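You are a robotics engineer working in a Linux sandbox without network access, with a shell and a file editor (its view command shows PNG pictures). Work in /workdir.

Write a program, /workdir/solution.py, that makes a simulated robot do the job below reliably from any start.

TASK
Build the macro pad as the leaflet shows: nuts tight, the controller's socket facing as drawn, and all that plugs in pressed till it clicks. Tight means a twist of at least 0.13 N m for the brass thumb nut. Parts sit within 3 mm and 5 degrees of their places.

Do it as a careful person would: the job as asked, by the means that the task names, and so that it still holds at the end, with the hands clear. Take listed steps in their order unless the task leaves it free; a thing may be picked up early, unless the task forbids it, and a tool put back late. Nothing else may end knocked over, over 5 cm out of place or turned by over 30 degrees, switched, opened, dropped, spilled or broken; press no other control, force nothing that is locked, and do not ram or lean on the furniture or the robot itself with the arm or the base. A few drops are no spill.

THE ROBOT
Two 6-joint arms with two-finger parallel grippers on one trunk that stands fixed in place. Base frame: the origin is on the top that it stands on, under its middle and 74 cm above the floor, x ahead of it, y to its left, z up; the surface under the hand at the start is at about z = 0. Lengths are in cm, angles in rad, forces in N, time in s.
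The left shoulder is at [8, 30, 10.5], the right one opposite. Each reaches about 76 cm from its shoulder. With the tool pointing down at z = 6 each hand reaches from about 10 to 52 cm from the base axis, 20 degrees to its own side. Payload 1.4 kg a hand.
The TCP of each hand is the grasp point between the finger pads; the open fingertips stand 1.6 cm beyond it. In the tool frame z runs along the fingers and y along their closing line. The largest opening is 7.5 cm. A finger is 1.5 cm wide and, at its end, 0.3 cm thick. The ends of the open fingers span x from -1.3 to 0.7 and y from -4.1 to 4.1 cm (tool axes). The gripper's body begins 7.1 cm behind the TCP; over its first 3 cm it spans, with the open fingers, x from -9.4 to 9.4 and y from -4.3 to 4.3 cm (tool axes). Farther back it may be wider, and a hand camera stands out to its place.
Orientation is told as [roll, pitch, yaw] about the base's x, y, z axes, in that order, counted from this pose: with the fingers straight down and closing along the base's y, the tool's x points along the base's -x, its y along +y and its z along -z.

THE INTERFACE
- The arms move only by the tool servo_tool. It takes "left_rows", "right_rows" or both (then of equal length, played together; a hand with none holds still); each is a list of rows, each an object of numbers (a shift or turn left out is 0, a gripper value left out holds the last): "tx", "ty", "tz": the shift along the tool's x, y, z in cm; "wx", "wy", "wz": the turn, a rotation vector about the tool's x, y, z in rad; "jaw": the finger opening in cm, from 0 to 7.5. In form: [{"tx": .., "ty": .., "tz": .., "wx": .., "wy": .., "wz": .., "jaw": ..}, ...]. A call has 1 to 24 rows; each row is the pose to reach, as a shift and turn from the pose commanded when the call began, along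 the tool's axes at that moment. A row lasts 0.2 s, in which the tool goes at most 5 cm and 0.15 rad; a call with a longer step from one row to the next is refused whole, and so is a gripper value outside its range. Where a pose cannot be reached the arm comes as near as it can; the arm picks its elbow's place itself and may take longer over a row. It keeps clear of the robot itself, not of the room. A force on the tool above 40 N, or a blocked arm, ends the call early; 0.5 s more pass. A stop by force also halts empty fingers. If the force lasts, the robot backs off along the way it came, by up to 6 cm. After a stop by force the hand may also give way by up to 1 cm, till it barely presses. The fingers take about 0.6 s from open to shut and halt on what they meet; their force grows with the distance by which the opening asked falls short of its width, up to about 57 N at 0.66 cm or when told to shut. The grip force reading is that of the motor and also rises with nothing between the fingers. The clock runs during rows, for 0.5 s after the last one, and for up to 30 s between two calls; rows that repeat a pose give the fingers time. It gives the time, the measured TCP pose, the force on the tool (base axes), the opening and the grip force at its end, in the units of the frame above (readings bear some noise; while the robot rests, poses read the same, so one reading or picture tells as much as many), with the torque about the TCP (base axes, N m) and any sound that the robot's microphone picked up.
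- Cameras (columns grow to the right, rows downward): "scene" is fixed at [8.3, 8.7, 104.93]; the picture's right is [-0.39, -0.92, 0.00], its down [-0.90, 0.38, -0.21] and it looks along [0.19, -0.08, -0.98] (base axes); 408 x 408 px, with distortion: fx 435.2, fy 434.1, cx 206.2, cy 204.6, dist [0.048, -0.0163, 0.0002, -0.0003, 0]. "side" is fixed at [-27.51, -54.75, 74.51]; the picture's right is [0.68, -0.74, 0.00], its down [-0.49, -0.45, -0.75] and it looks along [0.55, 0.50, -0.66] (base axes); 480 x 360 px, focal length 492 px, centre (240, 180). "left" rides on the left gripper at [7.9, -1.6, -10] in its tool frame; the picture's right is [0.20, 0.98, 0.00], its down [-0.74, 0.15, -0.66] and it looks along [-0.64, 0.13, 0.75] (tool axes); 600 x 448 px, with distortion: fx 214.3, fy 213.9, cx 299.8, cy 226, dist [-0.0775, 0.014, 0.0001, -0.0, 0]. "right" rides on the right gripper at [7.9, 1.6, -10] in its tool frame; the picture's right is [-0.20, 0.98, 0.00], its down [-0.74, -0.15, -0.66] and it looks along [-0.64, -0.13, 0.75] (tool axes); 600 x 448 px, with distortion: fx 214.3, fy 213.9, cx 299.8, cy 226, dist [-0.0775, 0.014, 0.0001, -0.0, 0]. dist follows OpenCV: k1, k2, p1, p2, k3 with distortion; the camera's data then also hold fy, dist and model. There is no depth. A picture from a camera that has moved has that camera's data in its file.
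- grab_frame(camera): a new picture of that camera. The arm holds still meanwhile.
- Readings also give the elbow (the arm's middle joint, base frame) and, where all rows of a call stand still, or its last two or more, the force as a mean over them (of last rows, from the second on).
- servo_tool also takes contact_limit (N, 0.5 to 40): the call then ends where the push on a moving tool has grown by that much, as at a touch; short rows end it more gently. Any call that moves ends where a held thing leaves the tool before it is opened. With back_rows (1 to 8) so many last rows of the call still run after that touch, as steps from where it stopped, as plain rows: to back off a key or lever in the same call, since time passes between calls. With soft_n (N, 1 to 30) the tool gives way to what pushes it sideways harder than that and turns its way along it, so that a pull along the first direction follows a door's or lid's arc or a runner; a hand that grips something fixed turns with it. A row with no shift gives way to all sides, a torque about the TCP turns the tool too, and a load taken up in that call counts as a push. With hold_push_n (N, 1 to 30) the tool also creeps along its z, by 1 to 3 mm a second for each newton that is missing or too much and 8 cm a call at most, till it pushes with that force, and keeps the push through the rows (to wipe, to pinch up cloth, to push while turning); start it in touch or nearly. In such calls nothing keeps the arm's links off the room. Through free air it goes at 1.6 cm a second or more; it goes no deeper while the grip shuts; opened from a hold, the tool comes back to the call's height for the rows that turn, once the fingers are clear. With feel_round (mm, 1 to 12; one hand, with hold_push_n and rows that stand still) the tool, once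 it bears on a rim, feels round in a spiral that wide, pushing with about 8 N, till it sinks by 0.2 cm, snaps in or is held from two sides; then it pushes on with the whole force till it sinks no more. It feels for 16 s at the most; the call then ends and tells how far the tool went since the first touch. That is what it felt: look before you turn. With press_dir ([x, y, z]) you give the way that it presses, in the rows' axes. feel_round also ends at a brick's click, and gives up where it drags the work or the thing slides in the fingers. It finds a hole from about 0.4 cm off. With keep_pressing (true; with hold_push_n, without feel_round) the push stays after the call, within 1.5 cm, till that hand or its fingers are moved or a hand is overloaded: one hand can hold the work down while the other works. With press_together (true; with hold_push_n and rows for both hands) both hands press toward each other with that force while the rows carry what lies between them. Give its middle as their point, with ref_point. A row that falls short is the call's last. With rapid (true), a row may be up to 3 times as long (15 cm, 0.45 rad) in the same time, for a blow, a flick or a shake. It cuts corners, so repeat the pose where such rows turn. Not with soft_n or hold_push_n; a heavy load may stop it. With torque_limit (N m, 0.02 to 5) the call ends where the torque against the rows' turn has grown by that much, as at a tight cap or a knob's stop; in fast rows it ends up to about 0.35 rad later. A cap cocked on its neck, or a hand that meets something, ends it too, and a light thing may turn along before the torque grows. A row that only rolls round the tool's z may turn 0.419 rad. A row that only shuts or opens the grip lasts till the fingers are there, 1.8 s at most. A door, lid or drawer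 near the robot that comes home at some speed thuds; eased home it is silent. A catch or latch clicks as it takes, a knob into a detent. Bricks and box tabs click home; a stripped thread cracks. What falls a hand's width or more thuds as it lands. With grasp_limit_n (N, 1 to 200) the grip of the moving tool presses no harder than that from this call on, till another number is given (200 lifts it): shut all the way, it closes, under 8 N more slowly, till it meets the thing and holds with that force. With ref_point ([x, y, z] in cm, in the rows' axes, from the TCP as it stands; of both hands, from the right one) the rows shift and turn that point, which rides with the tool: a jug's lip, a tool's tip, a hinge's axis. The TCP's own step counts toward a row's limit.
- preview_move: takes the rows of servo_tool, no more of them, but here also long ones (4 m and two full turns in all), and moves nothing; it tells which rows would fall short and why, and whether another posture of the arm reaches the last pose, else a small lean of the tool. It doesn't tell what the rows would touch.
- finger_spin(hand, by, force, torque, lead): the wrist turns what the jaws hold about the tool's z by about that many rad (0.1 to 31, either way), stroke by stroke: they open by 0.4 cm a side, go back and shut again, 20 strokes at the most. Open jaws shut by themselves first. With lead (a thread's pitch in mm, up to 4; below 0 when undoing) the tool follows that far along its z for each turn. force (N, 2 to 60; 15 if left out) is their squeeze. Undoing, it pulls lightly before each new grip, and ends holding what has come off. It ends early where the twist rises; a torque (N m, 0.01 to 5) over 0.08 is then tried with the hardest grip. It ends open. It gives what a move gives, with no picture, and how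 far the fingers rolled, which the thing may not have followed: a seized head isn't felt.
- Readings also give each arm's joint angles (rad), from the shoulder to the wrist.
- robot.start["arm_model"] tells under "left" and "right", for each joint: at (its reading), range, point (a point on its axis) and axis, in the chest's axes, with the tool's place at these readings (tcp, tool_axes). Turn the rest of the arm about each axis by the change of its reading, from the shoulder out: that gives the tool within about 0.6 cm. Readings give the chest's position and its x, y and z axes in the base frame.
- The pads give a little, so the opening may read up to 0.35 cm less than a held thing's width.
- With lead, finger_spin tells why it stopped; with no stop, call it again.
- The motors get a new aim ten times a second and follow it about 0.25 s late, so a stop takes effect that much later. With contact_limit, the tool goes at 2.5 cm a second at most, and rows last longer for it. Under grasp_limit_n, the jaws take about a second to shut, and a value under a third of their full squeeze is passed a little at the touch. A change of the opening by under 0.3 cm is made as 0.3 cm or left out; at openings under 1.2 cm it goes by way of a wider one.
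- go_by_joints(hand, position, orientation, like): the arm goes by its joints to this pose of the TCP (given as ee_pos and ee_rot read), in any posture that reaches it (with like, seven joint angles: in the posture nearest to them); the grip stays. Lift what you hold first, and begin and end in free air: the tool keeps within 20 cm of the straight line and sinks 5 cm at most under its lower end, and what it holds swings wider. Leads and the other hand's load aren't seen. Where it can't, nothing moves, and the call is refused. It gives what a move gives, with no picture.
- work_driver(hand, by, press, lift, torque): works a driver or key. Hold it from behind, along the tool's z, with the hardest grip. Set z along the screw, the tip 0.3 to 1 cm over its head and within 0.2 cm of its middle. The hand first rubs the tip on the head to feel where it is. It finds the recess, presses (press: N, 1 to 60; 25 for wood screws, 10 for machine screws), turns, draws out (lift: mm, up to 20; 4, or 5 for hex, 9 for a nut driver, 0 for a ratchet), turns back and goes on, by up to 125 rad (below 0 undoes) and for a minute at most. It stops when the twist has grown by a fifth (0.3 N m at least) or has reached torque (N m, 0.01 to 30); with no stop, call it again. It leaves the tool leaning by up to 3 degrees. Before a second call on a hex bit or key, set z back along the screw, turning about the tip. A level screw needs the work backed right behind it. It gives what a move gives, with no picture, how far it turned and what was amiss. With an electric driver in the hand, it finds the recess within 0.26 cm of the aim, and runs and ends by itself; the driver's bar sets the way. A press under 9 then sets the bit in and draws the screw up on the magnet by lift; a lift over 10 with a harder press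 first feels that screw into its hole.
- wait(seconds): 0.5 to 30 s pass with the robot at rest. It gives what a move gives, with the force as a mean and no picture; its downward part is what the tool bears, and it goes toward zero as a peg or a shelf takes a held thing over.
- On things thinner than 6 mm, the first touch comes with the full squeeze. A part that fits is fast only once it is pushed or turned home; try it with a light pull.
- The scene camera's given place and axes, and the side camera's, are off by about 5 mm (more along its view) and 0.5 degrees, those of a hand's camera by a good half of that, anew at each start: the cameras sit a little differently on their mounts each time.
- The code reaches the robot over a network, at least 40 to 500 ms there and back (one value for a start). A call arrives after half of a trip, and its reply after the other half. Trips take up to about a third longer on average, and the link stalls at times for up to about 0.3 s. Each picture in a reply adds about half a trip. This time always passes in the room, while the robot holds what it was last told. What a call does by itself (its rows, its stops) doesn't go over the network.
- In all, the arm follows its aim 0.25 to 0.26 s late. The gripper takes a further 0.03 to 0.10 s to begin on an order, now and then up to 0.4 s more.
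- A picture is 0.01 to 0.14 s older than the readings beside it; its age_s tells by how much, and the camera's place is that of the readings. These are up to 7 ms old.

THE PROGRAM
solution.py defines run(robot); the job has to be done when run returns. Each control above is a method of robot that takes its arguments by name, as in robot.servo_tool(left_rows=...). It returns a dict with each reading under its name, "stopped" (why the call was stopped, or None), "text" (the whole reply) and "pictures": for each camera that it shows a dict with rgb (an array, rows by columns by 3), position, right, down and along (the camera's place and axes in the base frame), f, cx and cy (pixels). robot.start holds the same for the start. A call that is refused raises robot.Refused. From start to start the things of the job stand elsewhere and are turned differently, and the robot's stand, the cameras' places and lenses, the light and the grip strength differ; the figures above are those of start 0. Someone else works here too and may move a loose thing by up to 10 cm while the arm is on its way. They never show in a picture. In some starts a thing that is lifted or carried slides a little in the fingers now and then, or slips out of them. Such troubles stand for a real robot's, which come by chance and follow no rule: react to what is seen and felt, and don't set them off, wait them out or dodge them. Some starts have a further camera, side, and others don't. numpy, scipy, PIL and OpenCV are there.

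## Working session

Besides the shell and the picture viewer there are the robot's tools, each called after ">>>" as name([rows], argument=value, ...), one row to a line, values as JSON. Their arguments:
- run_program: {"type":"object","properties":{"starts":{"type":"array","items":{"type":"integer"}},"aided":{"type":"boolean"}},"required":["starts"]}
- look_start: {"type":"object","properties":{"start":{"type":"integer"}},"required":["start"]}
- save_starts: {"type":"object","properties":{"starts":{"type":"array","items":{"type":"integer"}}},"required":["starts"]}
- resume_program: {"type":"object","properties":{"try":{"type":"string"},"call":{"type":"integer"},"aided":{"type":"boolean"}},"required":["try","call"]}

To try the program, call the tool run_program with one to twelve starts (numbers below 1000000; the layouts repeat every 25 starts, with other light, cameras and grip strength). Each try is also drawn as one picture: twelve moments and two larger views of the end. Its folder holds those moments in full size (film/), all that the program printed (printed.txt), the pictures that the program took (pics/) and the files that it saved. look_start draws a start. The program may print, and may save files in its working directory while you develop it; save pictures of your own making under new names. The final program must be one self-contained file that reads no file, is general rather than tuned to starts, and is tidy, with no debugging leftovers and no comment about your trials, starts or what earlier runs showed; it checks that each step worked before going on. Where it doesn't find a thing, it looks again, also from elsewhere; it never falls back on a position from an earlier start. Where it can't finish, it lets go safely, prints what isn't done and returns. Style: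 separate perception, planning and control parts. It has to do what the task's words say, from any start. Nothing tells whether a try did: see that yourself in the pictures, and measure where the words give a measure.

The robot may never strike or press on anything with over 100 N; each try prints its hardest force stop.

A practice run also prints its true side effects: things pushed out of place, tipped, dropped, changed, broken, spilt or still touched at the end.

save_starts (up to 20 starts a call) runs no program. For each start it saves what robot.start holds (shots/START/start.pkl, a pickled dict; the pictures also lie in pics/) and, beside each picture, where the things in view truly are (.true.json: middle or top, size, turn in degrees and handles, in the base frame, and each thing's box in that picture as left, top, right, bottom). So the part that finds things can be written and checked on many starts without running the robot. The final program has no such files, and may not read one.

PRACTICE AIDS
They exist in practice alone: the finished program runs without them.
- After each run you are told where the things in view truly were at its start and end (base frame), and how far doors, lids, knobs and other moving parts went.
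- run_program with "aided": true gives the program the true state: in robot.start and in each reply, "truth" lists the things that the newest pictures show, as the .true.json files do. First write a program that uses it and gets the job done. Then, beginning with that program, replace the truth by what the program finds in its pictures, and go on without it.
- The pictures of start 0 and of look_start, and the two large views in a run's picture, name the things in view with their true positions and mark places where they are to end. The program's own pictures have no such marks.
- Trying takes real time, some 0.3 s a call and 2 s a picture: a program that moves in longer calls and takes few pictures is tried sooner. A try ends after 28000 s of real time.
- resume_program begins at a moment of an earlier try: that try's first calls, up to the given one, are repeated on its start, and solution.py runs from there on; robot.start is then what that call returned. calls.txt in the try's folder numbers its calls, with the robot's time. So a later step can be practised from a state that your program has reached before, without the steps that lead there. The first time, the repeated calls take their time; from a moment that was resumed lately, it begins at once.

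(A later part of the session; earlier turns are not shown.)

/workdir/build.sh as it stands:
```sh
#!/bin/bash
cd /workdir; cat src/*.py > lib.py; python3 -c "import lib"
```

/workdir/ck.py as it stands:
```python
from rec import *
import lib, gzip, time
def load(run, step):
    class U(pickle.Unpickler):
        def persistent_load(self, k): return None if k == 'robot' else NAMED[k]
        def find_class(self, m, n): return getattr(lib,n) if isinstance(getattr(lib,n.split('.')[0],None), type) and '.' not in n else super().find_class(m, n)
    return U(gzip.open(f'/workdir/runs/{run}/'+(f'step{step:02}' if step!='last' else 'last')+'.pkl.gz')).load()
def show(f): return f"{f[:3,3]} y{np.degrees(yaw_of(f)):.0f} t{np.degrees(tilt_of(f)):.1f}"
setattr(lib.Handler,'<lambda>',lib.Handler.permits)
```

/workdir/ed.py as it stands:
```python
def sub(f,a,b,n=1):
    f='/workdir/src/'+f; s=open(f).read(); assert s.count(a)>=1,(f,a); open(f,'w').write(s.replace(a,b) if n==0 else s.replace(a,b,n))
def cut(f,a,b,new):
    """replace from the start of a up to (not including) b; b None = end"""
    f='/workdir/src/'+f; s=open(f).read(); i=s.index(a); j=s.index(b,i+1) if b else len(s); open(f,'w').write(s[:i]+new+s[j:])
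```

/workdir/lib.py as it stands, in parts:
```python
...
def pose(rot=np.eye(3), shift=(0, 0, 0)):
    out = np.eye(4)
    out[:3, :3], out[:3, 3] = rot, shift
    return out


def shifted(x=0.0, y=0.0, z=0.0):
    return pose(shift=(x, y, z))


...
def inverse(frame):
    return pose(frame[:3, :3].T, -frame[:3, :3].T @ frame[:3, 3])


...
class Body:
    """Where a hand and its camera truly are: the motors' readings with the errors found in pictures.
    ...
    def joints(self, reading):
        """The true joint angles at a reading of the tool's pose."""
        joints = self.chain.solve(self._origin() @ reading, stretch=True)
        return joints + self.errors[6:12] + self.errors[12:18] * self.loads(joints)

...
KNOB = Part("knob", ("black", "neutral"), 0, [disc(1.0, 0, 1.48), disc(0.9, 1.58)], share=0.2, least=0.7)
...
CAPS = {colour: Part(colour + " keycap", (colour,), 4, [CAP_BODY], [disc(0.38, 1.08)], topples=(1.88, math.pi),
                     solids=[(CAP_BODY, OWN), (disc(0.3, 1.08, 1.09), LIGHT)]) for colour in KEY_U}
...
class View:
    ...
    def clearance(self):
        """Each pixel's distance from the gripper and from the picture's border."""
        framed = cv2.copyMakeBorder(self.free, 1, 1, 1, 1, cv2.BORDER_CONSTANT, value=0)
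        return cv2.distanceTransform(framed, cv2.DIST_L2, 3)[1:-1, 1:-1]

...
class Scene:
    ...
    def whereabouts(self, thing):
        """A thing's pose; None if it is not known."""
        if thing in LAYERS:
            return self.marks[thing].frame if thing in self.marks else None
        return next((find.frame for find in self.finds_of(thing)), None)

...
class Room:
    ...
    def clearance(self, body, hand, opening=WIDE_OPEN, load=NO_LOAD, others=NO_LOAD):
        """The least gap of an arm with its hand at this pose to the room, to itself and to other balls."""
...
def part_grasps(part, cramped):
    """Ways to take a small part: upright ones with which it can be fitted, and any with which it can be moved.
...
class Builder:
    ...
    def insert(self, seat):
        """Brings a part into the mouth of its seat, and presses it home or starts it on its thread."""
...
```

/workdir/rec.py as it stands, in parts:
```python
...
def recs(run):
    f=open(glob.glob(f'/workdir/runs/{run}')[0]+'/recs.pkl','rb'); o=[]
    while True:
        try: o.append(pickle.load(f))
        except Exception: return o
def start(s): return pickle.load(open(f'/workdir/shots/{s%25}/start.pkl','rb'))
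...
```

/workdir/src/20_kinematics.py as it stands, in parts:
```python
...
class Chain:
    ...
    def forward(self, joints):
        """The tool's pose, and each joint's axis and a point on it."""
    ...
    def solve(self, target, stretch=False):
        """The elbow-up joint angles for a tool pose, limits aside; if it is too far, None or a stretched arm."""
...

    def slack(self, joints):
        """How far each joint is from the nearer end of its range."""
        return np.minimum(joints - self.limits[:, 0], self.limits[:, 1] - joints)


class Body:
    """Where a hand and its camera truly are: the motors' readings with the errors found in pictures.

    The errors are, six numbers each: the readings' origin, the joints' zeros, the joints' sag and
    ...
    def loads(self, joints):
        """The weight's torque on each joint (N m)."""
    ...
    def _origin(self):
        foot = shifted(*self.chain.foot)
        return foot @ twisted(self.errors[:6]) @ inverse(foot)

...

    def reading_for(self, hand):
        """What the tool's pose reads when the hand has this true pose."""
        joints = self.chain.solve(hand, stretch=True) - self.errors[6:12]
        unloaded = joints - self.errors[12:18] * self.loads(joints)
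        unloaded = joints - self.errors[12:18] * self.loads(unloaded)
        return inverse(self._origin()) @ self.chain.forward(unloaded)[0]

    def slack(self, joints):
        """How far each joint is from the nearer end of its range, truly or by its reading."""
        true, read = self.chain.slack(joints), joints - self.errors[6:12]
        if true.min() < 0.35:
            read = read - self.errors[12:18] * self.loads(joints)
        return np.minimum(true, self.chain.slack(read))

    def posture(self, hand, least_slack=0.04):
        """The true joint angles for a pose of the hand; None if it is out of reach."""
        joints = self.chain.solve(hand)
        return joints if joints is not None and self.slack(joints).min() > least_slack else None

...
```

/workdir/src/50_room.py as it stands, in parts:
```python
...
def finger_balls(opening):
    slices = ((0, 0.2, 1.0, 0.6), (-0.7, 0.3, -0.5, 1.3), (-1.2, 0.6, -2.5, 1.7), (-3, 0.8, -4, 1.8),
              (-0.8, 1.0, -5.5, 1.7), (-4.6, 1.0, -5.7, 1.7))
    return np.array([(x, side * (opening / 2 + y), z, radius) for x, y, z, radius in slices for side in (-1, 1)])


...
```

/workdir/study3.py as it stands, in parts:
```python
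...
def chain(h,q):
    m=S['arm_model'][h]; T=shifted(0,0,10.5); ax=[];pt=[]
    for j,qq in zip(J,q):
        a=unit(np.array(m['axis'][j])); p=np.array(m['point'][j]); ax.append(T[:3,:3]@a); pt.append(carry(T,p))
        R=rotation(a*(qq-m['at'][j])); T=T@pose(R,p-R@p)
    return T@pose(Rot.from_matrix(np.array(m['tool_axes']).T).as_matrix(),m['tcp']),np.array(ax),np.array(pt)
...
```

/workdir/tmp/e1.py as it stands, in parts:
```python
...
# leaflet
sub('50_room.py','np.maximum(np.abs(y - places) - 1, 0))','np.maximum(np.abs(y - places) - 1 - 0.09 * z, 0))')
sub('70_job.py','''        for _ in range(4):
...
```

```bash
cd /workdir; rm -rf src_old8; cp -r src src_old8; python3 - <<'E'
from ed import *
cut('20_kinematics.py','    def slack(self, joints):\n        """How far each joint is from the nearer end of its range, truly','    def posture(', '''    def slack(self, joints):
        """How far each joint is from the nearer end of its range, truly or by its reading."""
        true, read = self.chain.slack(joints), joints - self.errors[6:12]
        if true.min() < 0.45:
            read = self.chain.solve(self._reading_at(joints), stretch=True)
        return np.minimum(true, self.chain.slack(read))

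''')
cut('20_kinematics.py','    def reading_for(self, hand):','    def slack(self, joints):\n        """How far each joint is from the nearer end of its range, truly','''    def _reading_at(self, joints):
        loaded = joints - self.errors[6:12]
        unloaded = loaded - self.errors[12:18] * self.loads(loaded)
        unloaded = loaded - self.errors[12:18] * self.loads(unloaded)
        return inverse(self._origin()) @ self.chain.forward(unloaded)[0]

    def reading_for(self, hand):
        """What the tool's pose reads when the hand has this true pose."""
        return self._reading_at(self.chain.solve(hand, stretch=True))

''')
E
cat ed.py; ./build.sh; cat > tmp/t4.py <<'E'
import sys; sys.path.insert(0,'/workdir')
from ck import *
B=load('062_start76',20); P=B.planner; P.permits=lambda m: True; S=B.scene
print(S.leaflets[5:14])
for part,f in ((KNOB,S.whereabouts(KNOB)),(CAPS['green'],S.whereabouts(CAPS['green']))):
    print(show(f)); body=P.bodies[0]; out=[]
    for g in part_grasps(part,False):
        h=f@g.hand; j=body.posture(h,-0.3); h2=shifted(*3.5*f[:3,:3]@g.way)@h; j2=body.posture(h2,-0.3)
        if j is not None and j2 is not None:
            q=body.chain.solve(body.reading_for(h),True); q2=body.chain.solve(body.reading_for(h2),True)
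            out.append((round(P.room.clearance(body,h,g.opening),2),round(P.room.clearance(body,h2,g.opening),2),round(body.slack(j).min(),2),round(body.slack(j2).min(),2),round(np.degrees(g.yaw)),(f[:3,:3]@g.way)[:2].round(2).tolist(), 'q3',np.r_[j[2],q[2],j2[2],q2[2]], round(g.cost,1)))
    [print('  ',*o) for o in sorted(out,key=lambda o:-min(o[:2]))[:14]]
E
python3 tmp/t4.py
```

```text
def sub(f,a,b,n=1):
    f='/workdir/src/'+f; s=open(f).read(); assert s.count(a)>=1,(f,a); open(f,'w').write(s.replace(a,b) if n==0 else s.replace(a,b,n))
def cut(f,a,b,new):
    """replace from the start of a up to (not including) b; b None = end"""
    f='/workdir/src/'+f; s=open(f).read(); i=s.index(a); j=s.index(b,i+1) if b else len(s); open(f,'w').write(s[:i]+new+s[j:])
[[ 62. -68.]
 [ 62. -67.]
 [ 62. -66.]
 [ 62. -65.]
 [ 58. -64.]
 [ 50. -63.]
 [ 50. -62.]
 [ 50. -61.]
 [ 50. -60.]]
[ 50.93 -65.22   0.  ] y-1 t0.0
   -0.52 3.64 0.54 0.43 15 [-0.82, -0.2] q3 [0.81 0.66 0.82 0.7 ] 2.7
   -0.57 3.3 0.82 0.75 0 [-0.84, 0.02] q3 [1.1  1.   1.17 1.08] 2.7
   -0.72 2.58 0.52 0.45 0 [-0.61, 0.01] q3 [0.76 0.55 0.8  0.63] 2.2
   -0.94 2.82 0.99 0.94 -15 [-0.81, 0.23] q3 [1.25 1.15 1.35 1.27] 2.7
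   -1.13 2.13 0.67 0.62 -15 [-0.59, 0.17] q3 [0.92 0.77 1.   0.87] 2.2
   -1.16 0.96 0.74 0.7 -45 [-0.42, 0.44] q3 [0.99 0.84 1.07 0.94] 2.2
   -1.26 1.47 1.07 1.03 -45 [-0.58, 0.61] q3 [1.32 1.21 1.43 1.34] 2.7
   -1.3 1.57 0.74 0.7 -30 [-0.52, 0.32] q3 [0.99 0.85 1.08 0.95] 2.2
   -1.3 2.19 1.07 1.03 -30 [-0.72, 0.44] q3 [1.32 1.22 1.43 1.35] 2.7
   -1.42 0.69 0.98 0.93 -60 [-0.41, 0.74] q3 [1.24 1.12 1.34 1.23] 2.7
   -1.57 -0.26 0.5 0.43 -75 [-0.15, 0.6] q3 [0.74 0.4  0.78 0.5 ] 2.2
   -1.59 0.34 0.66 0.61 -60 [-0.3, 0.54] q3 [0.92 0.73 0.99 0.82] 2.2
   -1.7 -0.07 0.81 0.74 -75 [-0.2, 0.82] q3 [1.08 0.93 1.15 1.  ] 2.7
   -2.0 -0.83 0.51 0.4 -90 [0.02, 0.84] q3 [0.78 0.45 0.78 0.44] 2.7
[ 55.57 -14.49   0.  ] y7 t0.0
   2.03 4.92 0.04 0.09 135 [-0.48, 0.38] q3 [1.38 1.24 1.35 1.21] 3.4
   1.71 4.91 0.68 0.54 -45 [-0.67, 0.52] q3 [1.24 1.07 1.21 1.05] 3.9
   1.13 3.35 1.06 0.97 -20 [-0.82, 0.19] q3 [1.54 1.4  1.59 1.47] 3.4
   0.59 3.57 0.5 0.39 -45 [-0.48, 0.38] q3 [1.06 0.85 1.02 0.8 ] 3.4
   0.44 3.94 0.04 0.11 135 [-0.67, 0.52] q3 [1.48 1.35 1.46 1.33] 3.9
   0.36 2.06 1.19 1.12 0 [-0.84, -0.11] q3 [1.64 1.51 1.72 1.61] 2.6
   0.12 1.41 0.91 0.84 0 [-0.61, -0.08] q3 [1.4  1.25 1.44 1.3 ] 2.1
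   0.12 0.11 0.61 0.53 0 [-0.42, -0.05] q3 [1.1  0.89 1.11 0.91] 1.7
   0.08 2.38 0.03 0.06 135 [-0.33, 0.26] q3 [1.26 1.1  1.21 1.04] 3.0
   -0.16 0.4 0.91 0.84 20 [-0.54, -0.28] q3 [1.4  1.25 1.44 1.3 ] 3.0
   -0.16 0.32 1.19 1.12 20 [-0.75, -0.39] q3 [1.64 1.51 1.72 1.61] 3.4
   -0.18 2.28 0.8 0.72 -20 [-0.6, 0.14] q3 [1.31 1.15 1.33 1.18] 3.0
   -0.44 0.48 0.61 0.54 20 [-0.38, -0.19] q3 [1.1  0.89 1.11 0.91] 2.6
   -0.69 0.31 0.53 0.44 -20 [-0.41, 0.09] q3 [1.03 0.8  1.02 0.8 ] 2.6
```

```bash
cd /workdir; cat > tmp/t5.py <<'E'
import sys; sys.path.insert(0,'/workdir')
from ck import *
import re
for d in sorted(glob.glob('/workdir/runs/062*')+glob.glob('/workdir/runs/059*')+glob.glob('/workdir/runs/058*')):
    run=d.split('/')[-1]; s=int(run.split('start')[1])
    if not os.path.exists(d+'/recs.pkl') or s==76: continue
    R=recs(run); S=start(s); C={k:Body(k,S) for k in ('left','right')}; L=open(d+'/log.txt').read().splitlines()
    for r in R:
        b=C[r['side']]; b.errors=r['errors']; q=b.chain.solve(r['reading'],True); q0=b.joints(r['reading'])
        if min(q[2],q0[2])<1.05:
            l=[x[6:110] for x in L if f" c{r['call']} " in x and ('confirm' in x or 'in hand' in x or 'pad ' in x)]
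            print(run[:3],s,r['where'],f"{q[2]:.2f} {q0[2]:.2f}",*l[:1])
E
python3 tmp/t5.py | grep -v " tour " | head -70; python3 tmp/t5.py | grep  " tour " | wc -l
```

```text
0Traceback (most recent call last):
  File "/workdir/tmp/t5.py", line 6, in <module>
    if not os.path.exists(d+'/recs.pkl') or s==76: continue
           ^^
NameError: name 'os' is not defined. Did you mean: 's'? Or did you forget to import 'os'?
Traceback (most recent call last):
  File "/workdir/tmp/t5.py", line 6, in <module>
    if not os.path.exists(d+'/recs.pkl') or s==76: continue
           ^^
NameError: name 'os' is not defined. Did you mean: 's'? Or did you forget to import 'os'?
```

```bash
cd /workdir; sed -i 's/^import re/import re, os/' tmp/t5.py; python3 tmp/t5.py > tmp/o.txt; grep -v " tour " tmp/o.txt | head -60; grep  " tour " tmp/o.txt | awk '{print $4}' | sort -n | uniq -c | tr '\n' ';'
```

```text
059 31 inspect 1.06 1.04  c126   confirm [-0.01 -0.03 -0.06 -0.23  0.15 -0.01] true-bel [ 0.16 -0.1   0.05] dy0 tilt0 []
059 31 inspect 0.77 0.67  c149   confirm [ 0.16  0.12  0.06 -0.12 -0.22  0.1 ] true-bel [ 0.2  -0.21 -0.02] dy-0 tilt0 []
059 31 take 0.79 0.68  c161   in hand ok 185/203 [-0.   -0.03 -0.12 -0.11 -0.02 -0.07] true-bel [ 0.05 -0.15 -0.07] dy0 tilt0
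059 31 inspect 1.05 0.95  c216   confirm [ 0.1   0.04  0.    0.    0.   -0.  ] true-bel [-0.01  0.1   0.05] dy0 tilt0 ['ut 0.90',
059 31 take 1.08 0.98  c232   in hand ok 17/17 [-0.11 -0.06 -0.01 -0.   -0.    0.  ] true-bel [-0.04 -0.07  0.04] dy0 tilt1
059 31 inspect 0.93 0.93  c454   confirm [-0.13  0.05  0.    0.    0.   -0.26] true-bel [ 0.22 -0.1   0.  ] dy1 tilt0 ['er 0.94']
059 31 take 1.00 1.00  c478   in hand ok 16/17 [-0.02 -0.02  0.    0.   -0.   -0.  ] true-bel [ 0.2  -0.01 -0.13] dy0 tilt0
059 31 inspect 1.07 0.97  c554   confirm [-0.06  0.01  0.    0.    0.    0.13] true-bel [-0.    0.15  0.05] dy-0 tilt0 ['ch 0.98'
059 31 inspect 1.10 1.02  c729   confirm [-0.08  0.04  0.    0.    0.   -0.46] true ? ['ap 0.94']
059 35 inspect 0.83 0.84  c168   confirm [ 0.03  0.08  0.01 -0.41 -0.28  0.15] true-bel [ 0.09 -0.13  0.04] dy-0 tilt0 []
059 35 take 0.91 0.91  c179   in hand ok 196/199 [ 0.16 -0.01  0.   -1.07  0.53 -0.2 ] true-bel [ 0.01  0.01 -0.03] dy-0 tilt0
059 35 inspect 1.01 1.05  c230   confirm [-0.17 -0.09  0.    0.    0.   -0.  ] true-bel [0.01 0.06 0.05] dy0 tilt0 ['ut 0.89', 'u
059 35 inspect 1.02 1.03  c707   confirm [-0.21  0.05  0.    0.    0.   -1.  ] true ? ['ap 0.92']
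059 39 inspect 0.91 0.93  c209   confirm [-0.41 -0.19  0.    0.    0.   -0.  ] true-bel [0.12 0.28 0.05] dy-0 tilt0 ['ut 0.91', '
059 39 take 0.88 0.90  c229   in hand ok 14/14 [-0.12 -0.03 -0.01  0.   -0.   -0.  ] true-bel [ 0.13  0.25 -0.05] dy-0 tilt0
059 39 inspect 0.90 0.89  c342   confirm [-0.14 -0.15  0.    0.    0.   -0.  ] true-bel [0.13 0.06 0.05] dy0 tilt0 ['ut 0.89']
059 39 recover 0.77 0.76
059 39 inspect 0.70 0.69  c356   confirm [0.14 0.11 0.   0.   0.   0.  ] true-bel [-0.01 -0.05  0.05] dy0 tilt0 ['ut 0.94']
059 39 take 0.75 0.74  c370   in hand ok 14/14 [ 0.16 -0.02 -0.03  0.    0.    0.  ] true-bel [ 0.07  0.02 -0.02] dy-0 tilt1
059 39 inspect 0.91 0.92  c488   confirm [ 0.13  0.23  0.    0.    0.   -0.7 ] true-bel [-0.01  0.1   0.  ] dy0 tilt0 ['er 0.94']
059 39 take 0.85 0.86  c509   in hand ok 17/18 [ 0.   -0.01  0.   -0.   -0.    0.  ] true-bel [-0.01  0.12 -0.01] dy-1 tilt0
059 40 inspect 0.84 0.94  c200   confirm [ 0.04  0.02  0.01  0.3   0.01 -0.06] true-bel [-0.04 -0.13  0.04] dy0 tilt0 []
059 40 take 0.86 0.96  c213   in hand ok 190/199 [ 0.04 -0.    0.02  0.31  0.16 -0.14] true-bel [ 0.02 -0.07 -0.05] dy0 tilt0
059 41 inspect 0.45 0.53  c109   confirm [-0.08  0.11  0.01 -0.35  0.1  -0.22] true-bel [ 0.12  0.05 -0.02] dy0 tilt0 []
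059 41 take 0.53 0.59  c121   in hand ok 160/195 [ 0.15  0.02 -0.07  0.32 -0.05  0.06] true-bel [ 0.01 -0.03 -0.03] dy0 tilt1
059 41 inspect 0.64 0.68  c237   confirm [ 0.17  0.18  0.    0.    0.   -0.  ] true-bel [-0.08  0.06  0.05] dy-0 tilt0 ['ut 0.96'
059 41 take 0.70 0.74  c251   in hand NO 10/17 [ 0.15  0.19 -0.08 -0.    0.    0.  ] true-bel [-0.06  0.02 -0.  ] dy-0 tilt1
059 41 inspect 0.24 0.44  c525   confirm [0.28 0.22 0.   0.   0.   2.56] true-bel [ 0.17 -0.05  0.01] dy-1 tilt0 ['ay 0.92']
059 41 take 0.50 0.57  c538   in hand ok 10/12 [-0.32  0.02  0.17  0.   -0.   -0.  ] true-bel [ 0.03  0.   -0.09] dy1 tilt3
059 41 inspect 1.04 1.08  c718   confirm [-0.14 -0.08  0.    0.    0.   -0.42] true-bel [-0.07  0.06  0.06] dy-0 tilt0 ['ap 0.99'
059 41 inspect 1.03 1.07  c732   confirm [0.25 0.05 0.   0.   0.   0.54] true-bel [-0.23 -0.15  0.06] dy-1 tilt0 ['ap 0.99']
059 42 inspect 0.71 0.54  c118   confirm [-0.16 -0.01  0.03  0.19 -0.08 -0.6 ] true-bel [-0.01  0.38  0.01] dy-0 tilt14 []
059 42 recover 0.86 0.73
059 42 inspect 0.85 0.73  c129   confirm [ 0.28  0.08  0.13 -0.19 -0.04 -0.29] true-bel [-0.13  0.19 -0.1 ] dy-0 tilt14 []
059 42 recover 0.91 0.79
059 42 inspect 0.86 0.74  c140   confirm [ 0.12 -0.02  0.05 -0.34 -0.08 -0.85] true-bel [-0.06  0.2  -0.03] dy-1 tilt14 []
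059 42 recover 1.01 0.92
059 42 inspect 0.76 0.61  c148   confirm [ 0.03  0.08  0.01  0.39 -0.24 -0.76] true-bel [-0.04  0.36 -0.04] dy-1 tilt14 []
059 42 recover 0.72 0.55
059 42 inspect 0.87 0.74  c159   confirm [ 0.23  0.18 -0.05 -0.1  -0.22 -0.69] true-bel [-0.08  0.25 -0.02] dy-0 tilt14 []
059 42 recover 1.11 1.03
059 43 look_past 0.80 0.88  c140   in hand ok 210/218 [ 0.02 -0.   -0.02 -0.06  0.09 -0.04] true-bel [ 0.09  0.09 -0.26] dy0 tilt0
059 43 lower 0.96 1.01
059 43 look_past 0.57 0.67  c169   in hand ok 199/202 [ 0.03  0.    0.04 -0.4  -0.29  0.06] true-bel [0.07 0.06 0.09] dy1 tilt3
059 43 look_past 0.49 0.61  c177   in hand ok 202/204 [ 0.    0.01  0.03  1.15  0.76 -0.06] true-bel [ 0.07  0.08 -0.05] dy1 tilt2
059 43 look_past 0.57 0.67  c185   in hand ok 198/203 [-0.    0.    0.    0.92  0.83 -0.01] true-bel [-0.05 -0.06  0.02] dy-0 tilt1
059 43 recover 0.90 0.95
059 43 inspect 0.86 0.95  c458   confirm [-0.    0.16  0.    0.    0.   -1.17] true-bel [-0.03  0.03  0.  ] dy0 tilt0 ['er 0.95']
059 43 recover 0.78 0.87
059 43 put_down 0.93 0.87
059 43 recover 1.04 1.09
059 44 inspect 0.73 0.69  c160   confirm [ 0.15  0.16  0.04  0.07 -0.17 -0.  ] true-bel [ 0.15 -0.07  0.01] dy0 tilt0 []
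059 44 take 0.72 0.67  c173   in hand ok 187/198 [ 0.18  0.02 -0.04 -0.1   0.    0.02] true-bel [-0.07  0.05  0.02] dy-0 tilt0
059 44 inspect 0.69 0.61  c840   confirm [0.06 0.06 0.   0.   0.   0.  ] true ? ['ob 0.98']
059 44 take 0.58 0.45  c853   in hand ok 15/15 [ 0.06  0.01 -0.03  0.   -0.   -0.  ] true ?
059 45 inspect 0.89 0.88  c62   confirm [ 0.13  0.09 -0.07 -1.69 -0.09  0.07] true-bel [-0.11  0.17  0.19] dy0 tilt15 []
059 45 recover 0.95 0.94
059 45 inspect 0.85 0.83  c72   confirm [-0.06 -0.41 -0.06 -2.17 -0.31  0.96] true-bel [-0.23  0.01  0.11] dy-1 tilt17 []
059 45 inspect 0.82 0.81  c89   confirm NO true-bel [-0.18  3.95  1.25] dy-4 tilt81 []
059 45 inspect 0.92 0.91  c95   confirm NO true-bel [-0.27 -0.49 -4.14] dy1 tilt81 []
      1 1.02;      1 1.04;      1 1.07;      1 1.09;
```

```bash
cd /workdir; python3 - <<'E'
from ed import *
sub('20_kinematics.py','''        if true.min() < 0.45:
            read = self.chain.solve(self._reading_at(joints), stretch=True)
''','''        if true.min() < 0.35 or joints[2] < 1.3:
            read = self.chain.solve(self._reading_at(joints), stretch=True)
            read[2] -= 2.5 * max(joints[2] - read[2], 0)      # an arm sways if it reads as nearly straight and is not
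''')
sub('50_room.py','''    slices = ((0, 0.2, 1.0, 0.6), (-0.7, 0.3, -0.5, 1.3), (-1.2, 0.6, -2.5, 1.7), (-3, 0.8, -4, 1.8),
              (-0.8, 1.0, -5.5, 1.7), (-4.6, 1.0, -5.7, 1.7))''','''    slices = ((0, 0.15, 1.0, 0.6), (0, 0.3, -0.4, 0.8), (-1.5, 0.3, -0.5, 0.8), (-0.3, 0.6, -2.3, 1.2), (-2.4, 0.6, -2.3, 1.2),
              (-0.6, 0.8, -3.9, 1.5), (-3, 0.8, -4, 1.8), (-0.8, 1.0, -5.5, 1.7), (-4.6, 1.0, -5.7, 1.7))''')
E
./build.sh; python3 tmp/t4.py | head -18; sed -n 150,256p src/30_view.py; for d in runs/05[89]* runs/062*; do echo -n "${d:5:3} ${d:14} "; grep -A12 "take display \[" $d/log.txt | grep -E "confirm|taken|in hand" | head -4 | sed -e 's/true-bel/tb/; s/  */ /g' | cut -c8-110 | sed -e 's/w2.*held//' | tr '\n' '|' | cut -c1-330; echo; done
```

```text
[[ 62. -68.]
 [ 62. -67.]
 [ 62. -66.]
 [ 62. -65.]
 [ 58. -64.]
 [ 50. -63.]
 [ 50. -62.]
 [ 50. -61.]
 [ 50. -60.]]
[ 50.93 -65.22   0.  ] y-1 t0.0
   -0.48 3.63 0.25 0.34 15 [-0.82, -0.2] q3 [0.81 0.66 0.82 0.7 ] 2.7
   -0.52 3.3 0.7 0.74 0 [-0.84, 0.02] q3 [1.1  1.   1.17 1.08] 2.7
   -0.71 2.83 0.88 0.94 -15 [-0.81, 0.23] q3 [1.25 1.15 1.35 1.27] 2.7
   -0.75 2.21 1.07 1.03 -30 [-0.72, 0.44] q3 [1.32 1.22 1.43 1.35] 2.7
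   -0.8 1.5 1.07 1.03 -45 [-0.58, 0.61] q3 [1.32 1.21 1.43 1.34] 2.7
   -0.8 1.6 0.45 0.6 -30 [-0.52, 0.32] q3 [0.99 0.85 1.08 0.95] 2.2
   -0.8 2.14 0.35 0.51 -15 [-0.59, 0.17] q3 [0.92 0.77 1.   0.87] 2.2
   -1.03 0.99 0.41 0.56 -45 [-0.42, 0.44] q3 [0.99 0.84 1.07 0.94] 2.2

    def ground_at(self, points):
        return sample(self.ground, self.project(points), cv2.INTER_NEAREST, cv2.BORDER_CONSTANT) * (self.sharpness(points) > 4)

    def forget(self, *names):
        """Frees the working copies of the picture; they are made again when needed."""
        for name in names or ("rgb", "tones", "clearance"):
            self.__dict__.pop(name, None)

    def retire(self):
        """Frees the picture; only where it shows bare table is kept."""
        self.ground = self.ground
        self.forget("raw", "free", "rgb", "tones", "clearance")

    def project(self, points):
        return self.lens.project(carry(inverse(self.camera), points))

    def shows(self, pixels, margin=2.0):
        return sample(self.clearance, pixels, cv2.INTER_NEAREST, cv2.BORDER_CONSTANT) > margin

    def on_plane(self, pixels, height):
        """Where the rays through these pixels meet a level plane; far away if they do not."""
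        rays, eye = self.lens.rays(pixels) @ self.camera[:3, :3].T, self.camera[:3, 3]
        return eye + rays * (height - eye[2]) / np.minimum(rays[..., 2:], -1e-3)

    def sharpness(self, points):
        return level_sharpness(self.lens, self.camera, points)


def finger_rims(opening):
    """Points along the outlines of both fingertips as the hand's camera sees them, and the outlines' directions."""
    points, ways = [], []
    for side in (-1, 1):
        corners = finger_corners(opening, side)[[7, 3, 2, 0, 4]]
        for start, end, count in zip(corners, corners[1:], (8, 3, 3, 8)):
            points += [start + share * (end - start) for share in np.linspace(0.2, 0.8, count)]
            ways += [side * (end - start)] * count
    return np.array(points), np.array(ways)


def camera_shift(views):
    """How far a hand's camera is from its stated place, judged by where its views show the fingertips."""
    grey = np.median([view.rgb.mean(-1) for view in views], 0).astype(np.float32)
    points, ways = finger_rims(views[0].opening)
    shift = np.zeros(3)

    def seen(local):
        return views[0].lens.project(carry(inverse(views[0].body.mount), local - shift))

    for reach in (9, 7, 4, 2, 2):
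        pixels, offsets = seen(points), np.arange(-reach, reach + 0.1, 0.25)
        along = unit(seen(points + 0.01 * ways) - pixels)
        across = np.c_[-along[:, 1], along[:, 0]]
        profiles = sample(grey, pixels[:, None] + across[:, None] * offsets[:, None], cv2.INTER_CUBIC)
        gaps = offsets[np.gradient(profiles, axis=1).argmax(1)]
        effect = np.stack([((seen(points - 1e-3 * axis) - pixels) * across).sum(1) / 1e-3 for axis in np.eye(3)], 1)
        step = np.zeros(3)
        for _ in range(5):
            weighed = effect.T / ((reach / 6) ** 2 + (gaps - effect @ step) ** 2)
            step = np.linalg.solve(weighed @ effect + np.eye(3) / 0.3 ** 2, weighed @ gaps - shift / 0.3 ** 2)
        shift = shift + step
    return shift


def level_sharpness(lens, camera, points):
    """Pixels per cm with which a camera sees a level surface at these points."""
    local = carry(inverse(camera), points)
    return lens.focal[0] * np.sqrt(np.abs(camera[2, 3] - points[..., 2]) / np.maximum(local[..., 2], 1.0) ** 3)


def table_like(tone):
    """Bare table, shadows included."""
    light, warm, green = np.moveaxis(tone, -1, 0)
    return (np.abs(warm) < 0.085) & (np.abs(green) < 0.055) & (light > -0.6) & (light < 0.4)


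class Grid:
    """Cells over the table; rows run along x, columns along y."""

    def __init__(self, step, xs=(-8, 64), ys=(-100, 50)):
        self.step, self.corner = step, np.array([xs[0], ys[0]], float)
        self.x, self.y = np.meshgrid(np.arange(*xs, step), np.arange(*ys, step), indexing="ij")
        self.shape = self.x.shape

    def points(self, height):
        return np.stack([self.x, self.y, np.full(self.shape, float(height))], -1)

    def pixels(self, points):
        return ((np.asarray(points)[..., :2] - self.corner) / self.step)[..., ::-1]

    def place(self, pixels):
        return np.asarray(pixels, float)[..., ::-1] * self.step + self.corner


def mosaic(views, grid, height):
    """The views' colours on a level plane, each cell from the view that shows it best, and how well."""
    points = grid.points(height)
    rgb, best = np.zeros(grid.shape + (3,), np.float32), np.zeros(grid.shape, np.float32)
    for view in views:
        pixels = view.project(points)
        worth = view.sharpness(points) * view.shows(pixels, 4)
        worth *= (view.camera[2, 3] - height) / np.linalg.norm(points - view.camera[:3, 3], axis=-1)
        better = worth > best
        rgb[better], best[better] = sample(view.rgb, pixels)[better], worth[better]
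    return rgb, best


058 4 
059 31 c492 confirm [ 0.05 0.02 0. 0. 0. -0.2 ] tb [ 0.17 -0.03 0.01] dy-0 tilt0 ['ay 0.94']|c502 in hand ok 22/23 [-0.01 -0. 0.01 0. 0. -0. ] tb [ 0.25 -0.06 -0.01] dy-0 tilt2|c502 taken  [-0.08 0. 0.03 0. -0. 0. ] tb [ 0.25 -0.06 -0.01] dy-0 |c504 in hand NO 14/23 [ 0.03 -0. 0. 0. 0. -0. ] tb [ 0.23 -0.04 0.01] dy-0 tilt1|

059 35 c487 confirm [-0.08 -0.15 0. 0. 0. -0.61] tb [-0.07 -0.01 0.01] dy-0 tilt0 ['ay 0.96']|c502 in hand ok 18/22 [-0.13 0.01 -0. -0. -0. 0.01] tb [0.01 0.05 0.06] dy0 tilt5|c502 taken  [-0.07 -0.01 -0.11 -0. 0. -0.01] tb [0.01 0.05 0.06] dy|c505 in hand NO 11/31 [ 0.92 -0.14 0.01 -0. -0. 0. ] tb [-0.05 -0.17 0.08] dy-1 tilt6|

059 39 c529 confirm [-0.13 0.03 0. 0. 0. 0.07] tb [0. 0.16 0.01] dy1 tilt0 ['ay 0.90']|c538 in hand ok 21/22 [-0.09 -0. 0.01 0. 0. -0. ] tb [0.17 0.01 0.08] dy1 tilt2|c538 taken  [ 0.12 -0. 0.03 -0. 0. 0. ] tb [0.17 0.01 0.08] dy1 ti|c540 in hand NO 15/27 [ 0.67 0.06 -0. 0. 0. -0. ] tb [0. 0.04 0.03] dy1 tilt2|

059 40 c526 confirm [0.11 0. 0. 0. 0. 1.6 ] tb [-0.09 -0.06 0.01] dy0 tilt0 ['ay 0.94']|c539 in hand ok 18/23 [-0.16 0. -0. -0. 0. 0. ] tb [ 0.15 -0.06 0.01] dy-0 tilt4|c539 taken  [-0.16 -0. 0.04 -0. -0. -0. ] tb [ 0.11 -0.07 0.02] dy-0|c541 in hand NO 11/23 [ 0.26 0. 0. -0. -0. 0. ] tb [-0.15 -0.03 0.09] dy-1 tilt4|

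059 41 c525 confirm [0.28 0.22 0. 0. 0. 2.56] tb [ 0.17 -0.05 0.01] dy-1 tilt0 ['ay 0.92']|c538 in hand ok 10/12 [-0.32 0.02 0.17 0. -0. -0. ] tb [ 0.03 0. -0.09] dy1 tilt3|c538 taken w1.37 gf57.2 F[1.4, 0.1, -0.6] held [ 0.02 -0.38 0.03 -0. 0. 0. ] tb [ 0.03 0. -0.09] dy1 ti|c547 confirm [-0.22 -0.14 0. 0. 0. 0.52] tb [-0.18 0.26 0.01

059 42 
059 43 c528 confirm [ 0.09 -0.09 0. 0. 0. 0.25] tb [-0.17 -0.06 0.01] dy1 tilt0 ['ay 0.94']|c536 in hand ok 21/22 [-0.15 -0. 0. 0. 0. -0.01] tb [-0.17 -0.08 0.08] dy-0 tilt3|c536 taken  [ 0.19 -0. 0.1 -0. 0. 0.01] tb [-0.19 -0.08 0.08] dy-0 t|c538 in hand NO 7/22 [ 0.01 -0. -0. 0. -0. -0. ] tb [-0.1 0.08 0.05] dy-0 tilt4|

059 44 c487 confirm [0.09 0.04 0. 0. 0. 0.63] tb [-0.03 0.1 0.01] dy-1 tilt0 ['ay 0.95']|c503 confirm NO tb [5.57 2.7 0.01] dy-12 tilt45 []|c505 confirm NO tb [5.57 2.7 0.01] dy-12 tilt45 ['#0 0.80']|c508 confirm [0.23 0.17 0. 0. 0. 0.56] tb [-0.15 0. -0.13] dy-0 tilt45 ['#0 0.80']|

059 45 
059 47 c505 confirm [ 0.03 -0.16 0. 0. 0. -0.52] tb [ 0.04 -0.05 0.01] dy0 tilt0 ['ay 0.96']|c525 in hand ok 23/23 [-0.03 0. 0. -0. 0. 0. ] tb [ 0.18 0.19 -0.04] dy-0 tilt1|c525 taken  [ 0.07 -0. 0.01 -0. -0. -0. ] tb [ 0.18 0.19 -0.04] dy-|c527 in hand ok 21/23 [ 0.02 0. 0. -0. 0. 0. ] tb [ 0.12 -0.02 0.06] dy0 tilt1|

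059 49 c483 confirm [-0.13 -0.03 0. 0. 0. -0.77] tb [-0. -0.12 0.01] dy-0 tilt0 ['ay 0.94']|c496 in hand NO 14/24 [-0.18 -0. 0.03 0. -0. -0. ] tb [-0.1 0.01 0.11] dy11 tilt8|c496 taken w3.06 gf56.1 F[-0.6, -0.2, -1.1] held [-0.1 0. -0.07 0. 0. 0. ] tb [-0.1 0.01 0.11] dy11 til|c507 confirm [-0.04 -0.09 0. 0. 0. 0.7 ] tb [-0.12 0.03 0.0

059 51 c449 confirm [ 0.15 0. 0. 0. 0. -2.24] tb [-0.25 0.01 0.01] dy1 tilt0 ['ay 0.97']|c462 in hand ok 22/23 [ 0.04 0. 0.01 0. 0. -0. ] tb [-0.22 -0. 0.02] dy-0 tilt2|c462 taken  [-0.06 -0. 0.07 0. -0. 0. ] tb [-0.23 -0. 0.02] dy-0 ti|c464 in hand ok 23/23 [-0.02 -0.01 0.01 0. 0. -0. ] tb [-0.2 0.18 0.03] dy-1 tilt2|

062 52 c514 confirm [ 0.06 -0.08 0. 0. 0. -0.64] tb [0.13 0.04 0.01] dy0 tilt0 ['ay 0.95']|c526 confirm NO tb [-3.47 9.34 0.01] dy7 tilt0 ['ay 0.97']|c528 confirm [-0.16 -0.03 0. 0. 0. -0.34] tb [ 0.2 -0.06 0.01] dy0 tilt0 ['ay 0.95']|c544 in hand ok 22/22 [-0.18 -0. 0.01 0. 0. -0. ] tb [ 0.1 -0.03 0.06] dy1 tilt2|

062 53 c578 confirm [-0.11 0.12 0. 0. 0. 1.39] tb [ 0.19 -0.07 0.01] dy-1 tilt0 ['ay 0.92']|c586 in hand ok 21/21 [-0.03 0. -0. -0. 0. 0. ] tb [ 0.21 0.02 -0. ] dy-1 tilt2|c586 taken  [ 0.02 0. 0.09 0. 0. -0. ] tb [ 0.22 0.02 -0. ] dy-1 til|c595 confirm [ 0.07 0.01 0. 0. 0. -0.11] tb [ 0.17 -0.11 0.01] dy-0 tilt0 ['ay 0.96']|

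062 54 c548 confirm [ 0.29 -0.01 0. 0. 0. -0.53] tb [-0.28 -0.03 0.01] dy-0 tilt0 ['ay 0.96', 'ay 0.65']|c563 in hand ok 23/23 [-0.26 0. 0.01 -0. 0. 0. ] tb [-0.08 0.12 0.11] dy-0 tilt1|c563 taken  [-0.24 -0. -0.03 -0. -0. -0. ] tb [-0.08 0.12 0.11] dy-|c565 in hand NO 6/28 [ 0.83 -0.07 0. -0. -0. 0. ] tb [-0.06 0.22 0.11] dy-0 tilt3|

062 55 c576 confirm [ 0.08 -0.14 0. 0. 0. 1.13] tb [-0.09 0.11 0.01] dy0 tilt0 ['ay 0.95']|c588 in hand ok 17/21 [-0.05 -0. -0. 0. -0. -0.01] tb [0.14 0.12 0.14] dy-0 tilt6|c588 taken  [-0.11 0. -0.1 0. 0. 0.01] tb [0.14 0.12 0.14] dy-0 til|c591 in hand ok 17/21 [-0.05 -0. 0. 0. 0. -0. ] tb [-0.05 -0.29 0.12] dy0 tilt6|

062 64 c569 confirm [-0.24 -0.04 0. 0. 0. 8.77] tb [0.01 0.33 0.01] dy-7 tilt0 ['ay 0.82']|c584 in hand NO 5/30 [ 0.84 -0. 0. 0. -0. -0. ] tb [-0.25 0.67 0.05] dy7 tilt0|c584 taken  [ 0.05 0. -0.08 0. 0. 0. ] tb [-0.25 0.67 0.05] dy7 til|c586 in hand ok 19/27 [ 0.58 0.08 0. 0. 0. -0. ] tb [1.23 0.09 0.04] dy6 tilt0|

062 65 c585 confirm [ 0.06 -0.07 0. 0. 0. 2.65] tb [-0.03 -0.04 0.01] dy-2 tilt0 ['ay 0.91']|c596 in hand ok 14/16 [-0.01 -0.05 0. -0. -0. 0. ] tb [-0.1 0.16 0.08] dy0 tilt16|c596 taken w1.34 gf52.7 F[0.0, 0.2, -0.5] held [-0.05 0.02 -0.03 -0. -0. -0. ] tb [-0.1 0.16 0.08] dy0 |c605 confirm [-0.01 -0.18 0. 0. 0. 0.08] tb [ 0.08 0.17 -0

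062 67 c548 confirm [ 0.02 -0.03 0. 0. 0. -0.81] tb [ 0.14 -0.04 0.01] dy-0 tilt0 ['ay 0.95']|c556 in hand ok 21/22 [-0. 0. 0.01 -0. 0. 0. ] tb [ 0.11 -0.06 -0.01] dy-0 tilt2|c556 taken  [-0.07 -0. -0.03 -0. -0. -0. ] tb [ 0.11 -0.06 -0.01] d|c558 in hand NO 10/28 [ 0.77 0.07 0. -0. 0. 0. ] tb [0.05 0.02 0.02] dy0 tilt2|

062 68 
062 70 c494 confirm [0.08 0.03 0. 0. 0. 0.06] tb [-0.01 0.02 0.01] dy0 tilt0 ['ay 0.97']|c502 in hand ok 20/23 [-0.03 0.01 0. -0.01 0. 0.01] tb [-0.02 0.1 0.02] dy0 tilt4|c502 taken  [-0.03 -0.01 0.04 -0.01 -0. -0.01] tb [-0.02 0.1 0.02]|c504 in hand NO 8/30 [ 0.8 -0.03 -0.01 0. 0. -0. ] tb [-0.01 0.18 0.05] dy-0 tilt4|

062 72 c603 confirm [ 0.01 -0.14 0. 0. 0. 1.02] tb [0.06 0.05 0.01] dy-0 tilt0 ['ay 0.96']|c615 in hand ok 19/22 [ 0.05 -0. 0. 0. 0. -0.01] tb [ 0.15 -0.02 0.03] dy0 tilt6|c615 taken  [-0.02 0. 0.02 0. -0. 0.01] tb [ 0.15 -0.02 0.03] dy0 ti|c617 in hand NO 15/27 [ 0.56 0.16 -0. 0. 0. -0. ] tb [ 0.18 -0.06 0.15] dy-0 tilt6|

062 75 c558 confirm [-0.14 0.19 0. 0. 0. 2.65] tb [-0.01 0.01 0.01] dy-2 tilt0 ['ay 0.86']|c570 in hand ok 15/22 [ 0.12 -0. 0.06 -0. 0. 0. ] tb [-0.06 0.03 0.15] dy-0 tilt2|c570 taken  [ 0.02 -0. 0.04 0. 0. -0. ] tb [-0.02 0.01 0.14] dy-0 |c587 confirm [-0.03 0.21 0. 0. 0. 0.88] tb [ 0.07 -0.16 0.01] dy0 tilt0 ['ay 0.98']|

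062 76 c430 confirm [-0. 0.15 0. 0. 0. -0.36] tb [-0.29 0.09 0.01] dy1 tilt0 ['ay 0.96']|c452 in hand ok 23/23 [ 0. 0.01 0.01 -0. 0. 0.01] tb [-0.24 0.12 0.01] dy-0 tilt1|c452 taken  [ 0.05 -0.01 -0.04 -0. -0. -0.01] tb [-0.24 0.12 0.01] |c454 in hand ok 24/24 [ 0.02 0. 0. -0. 0. 0. ] tb [-0.39 0.24 0.08] dy0 tilt1|
```

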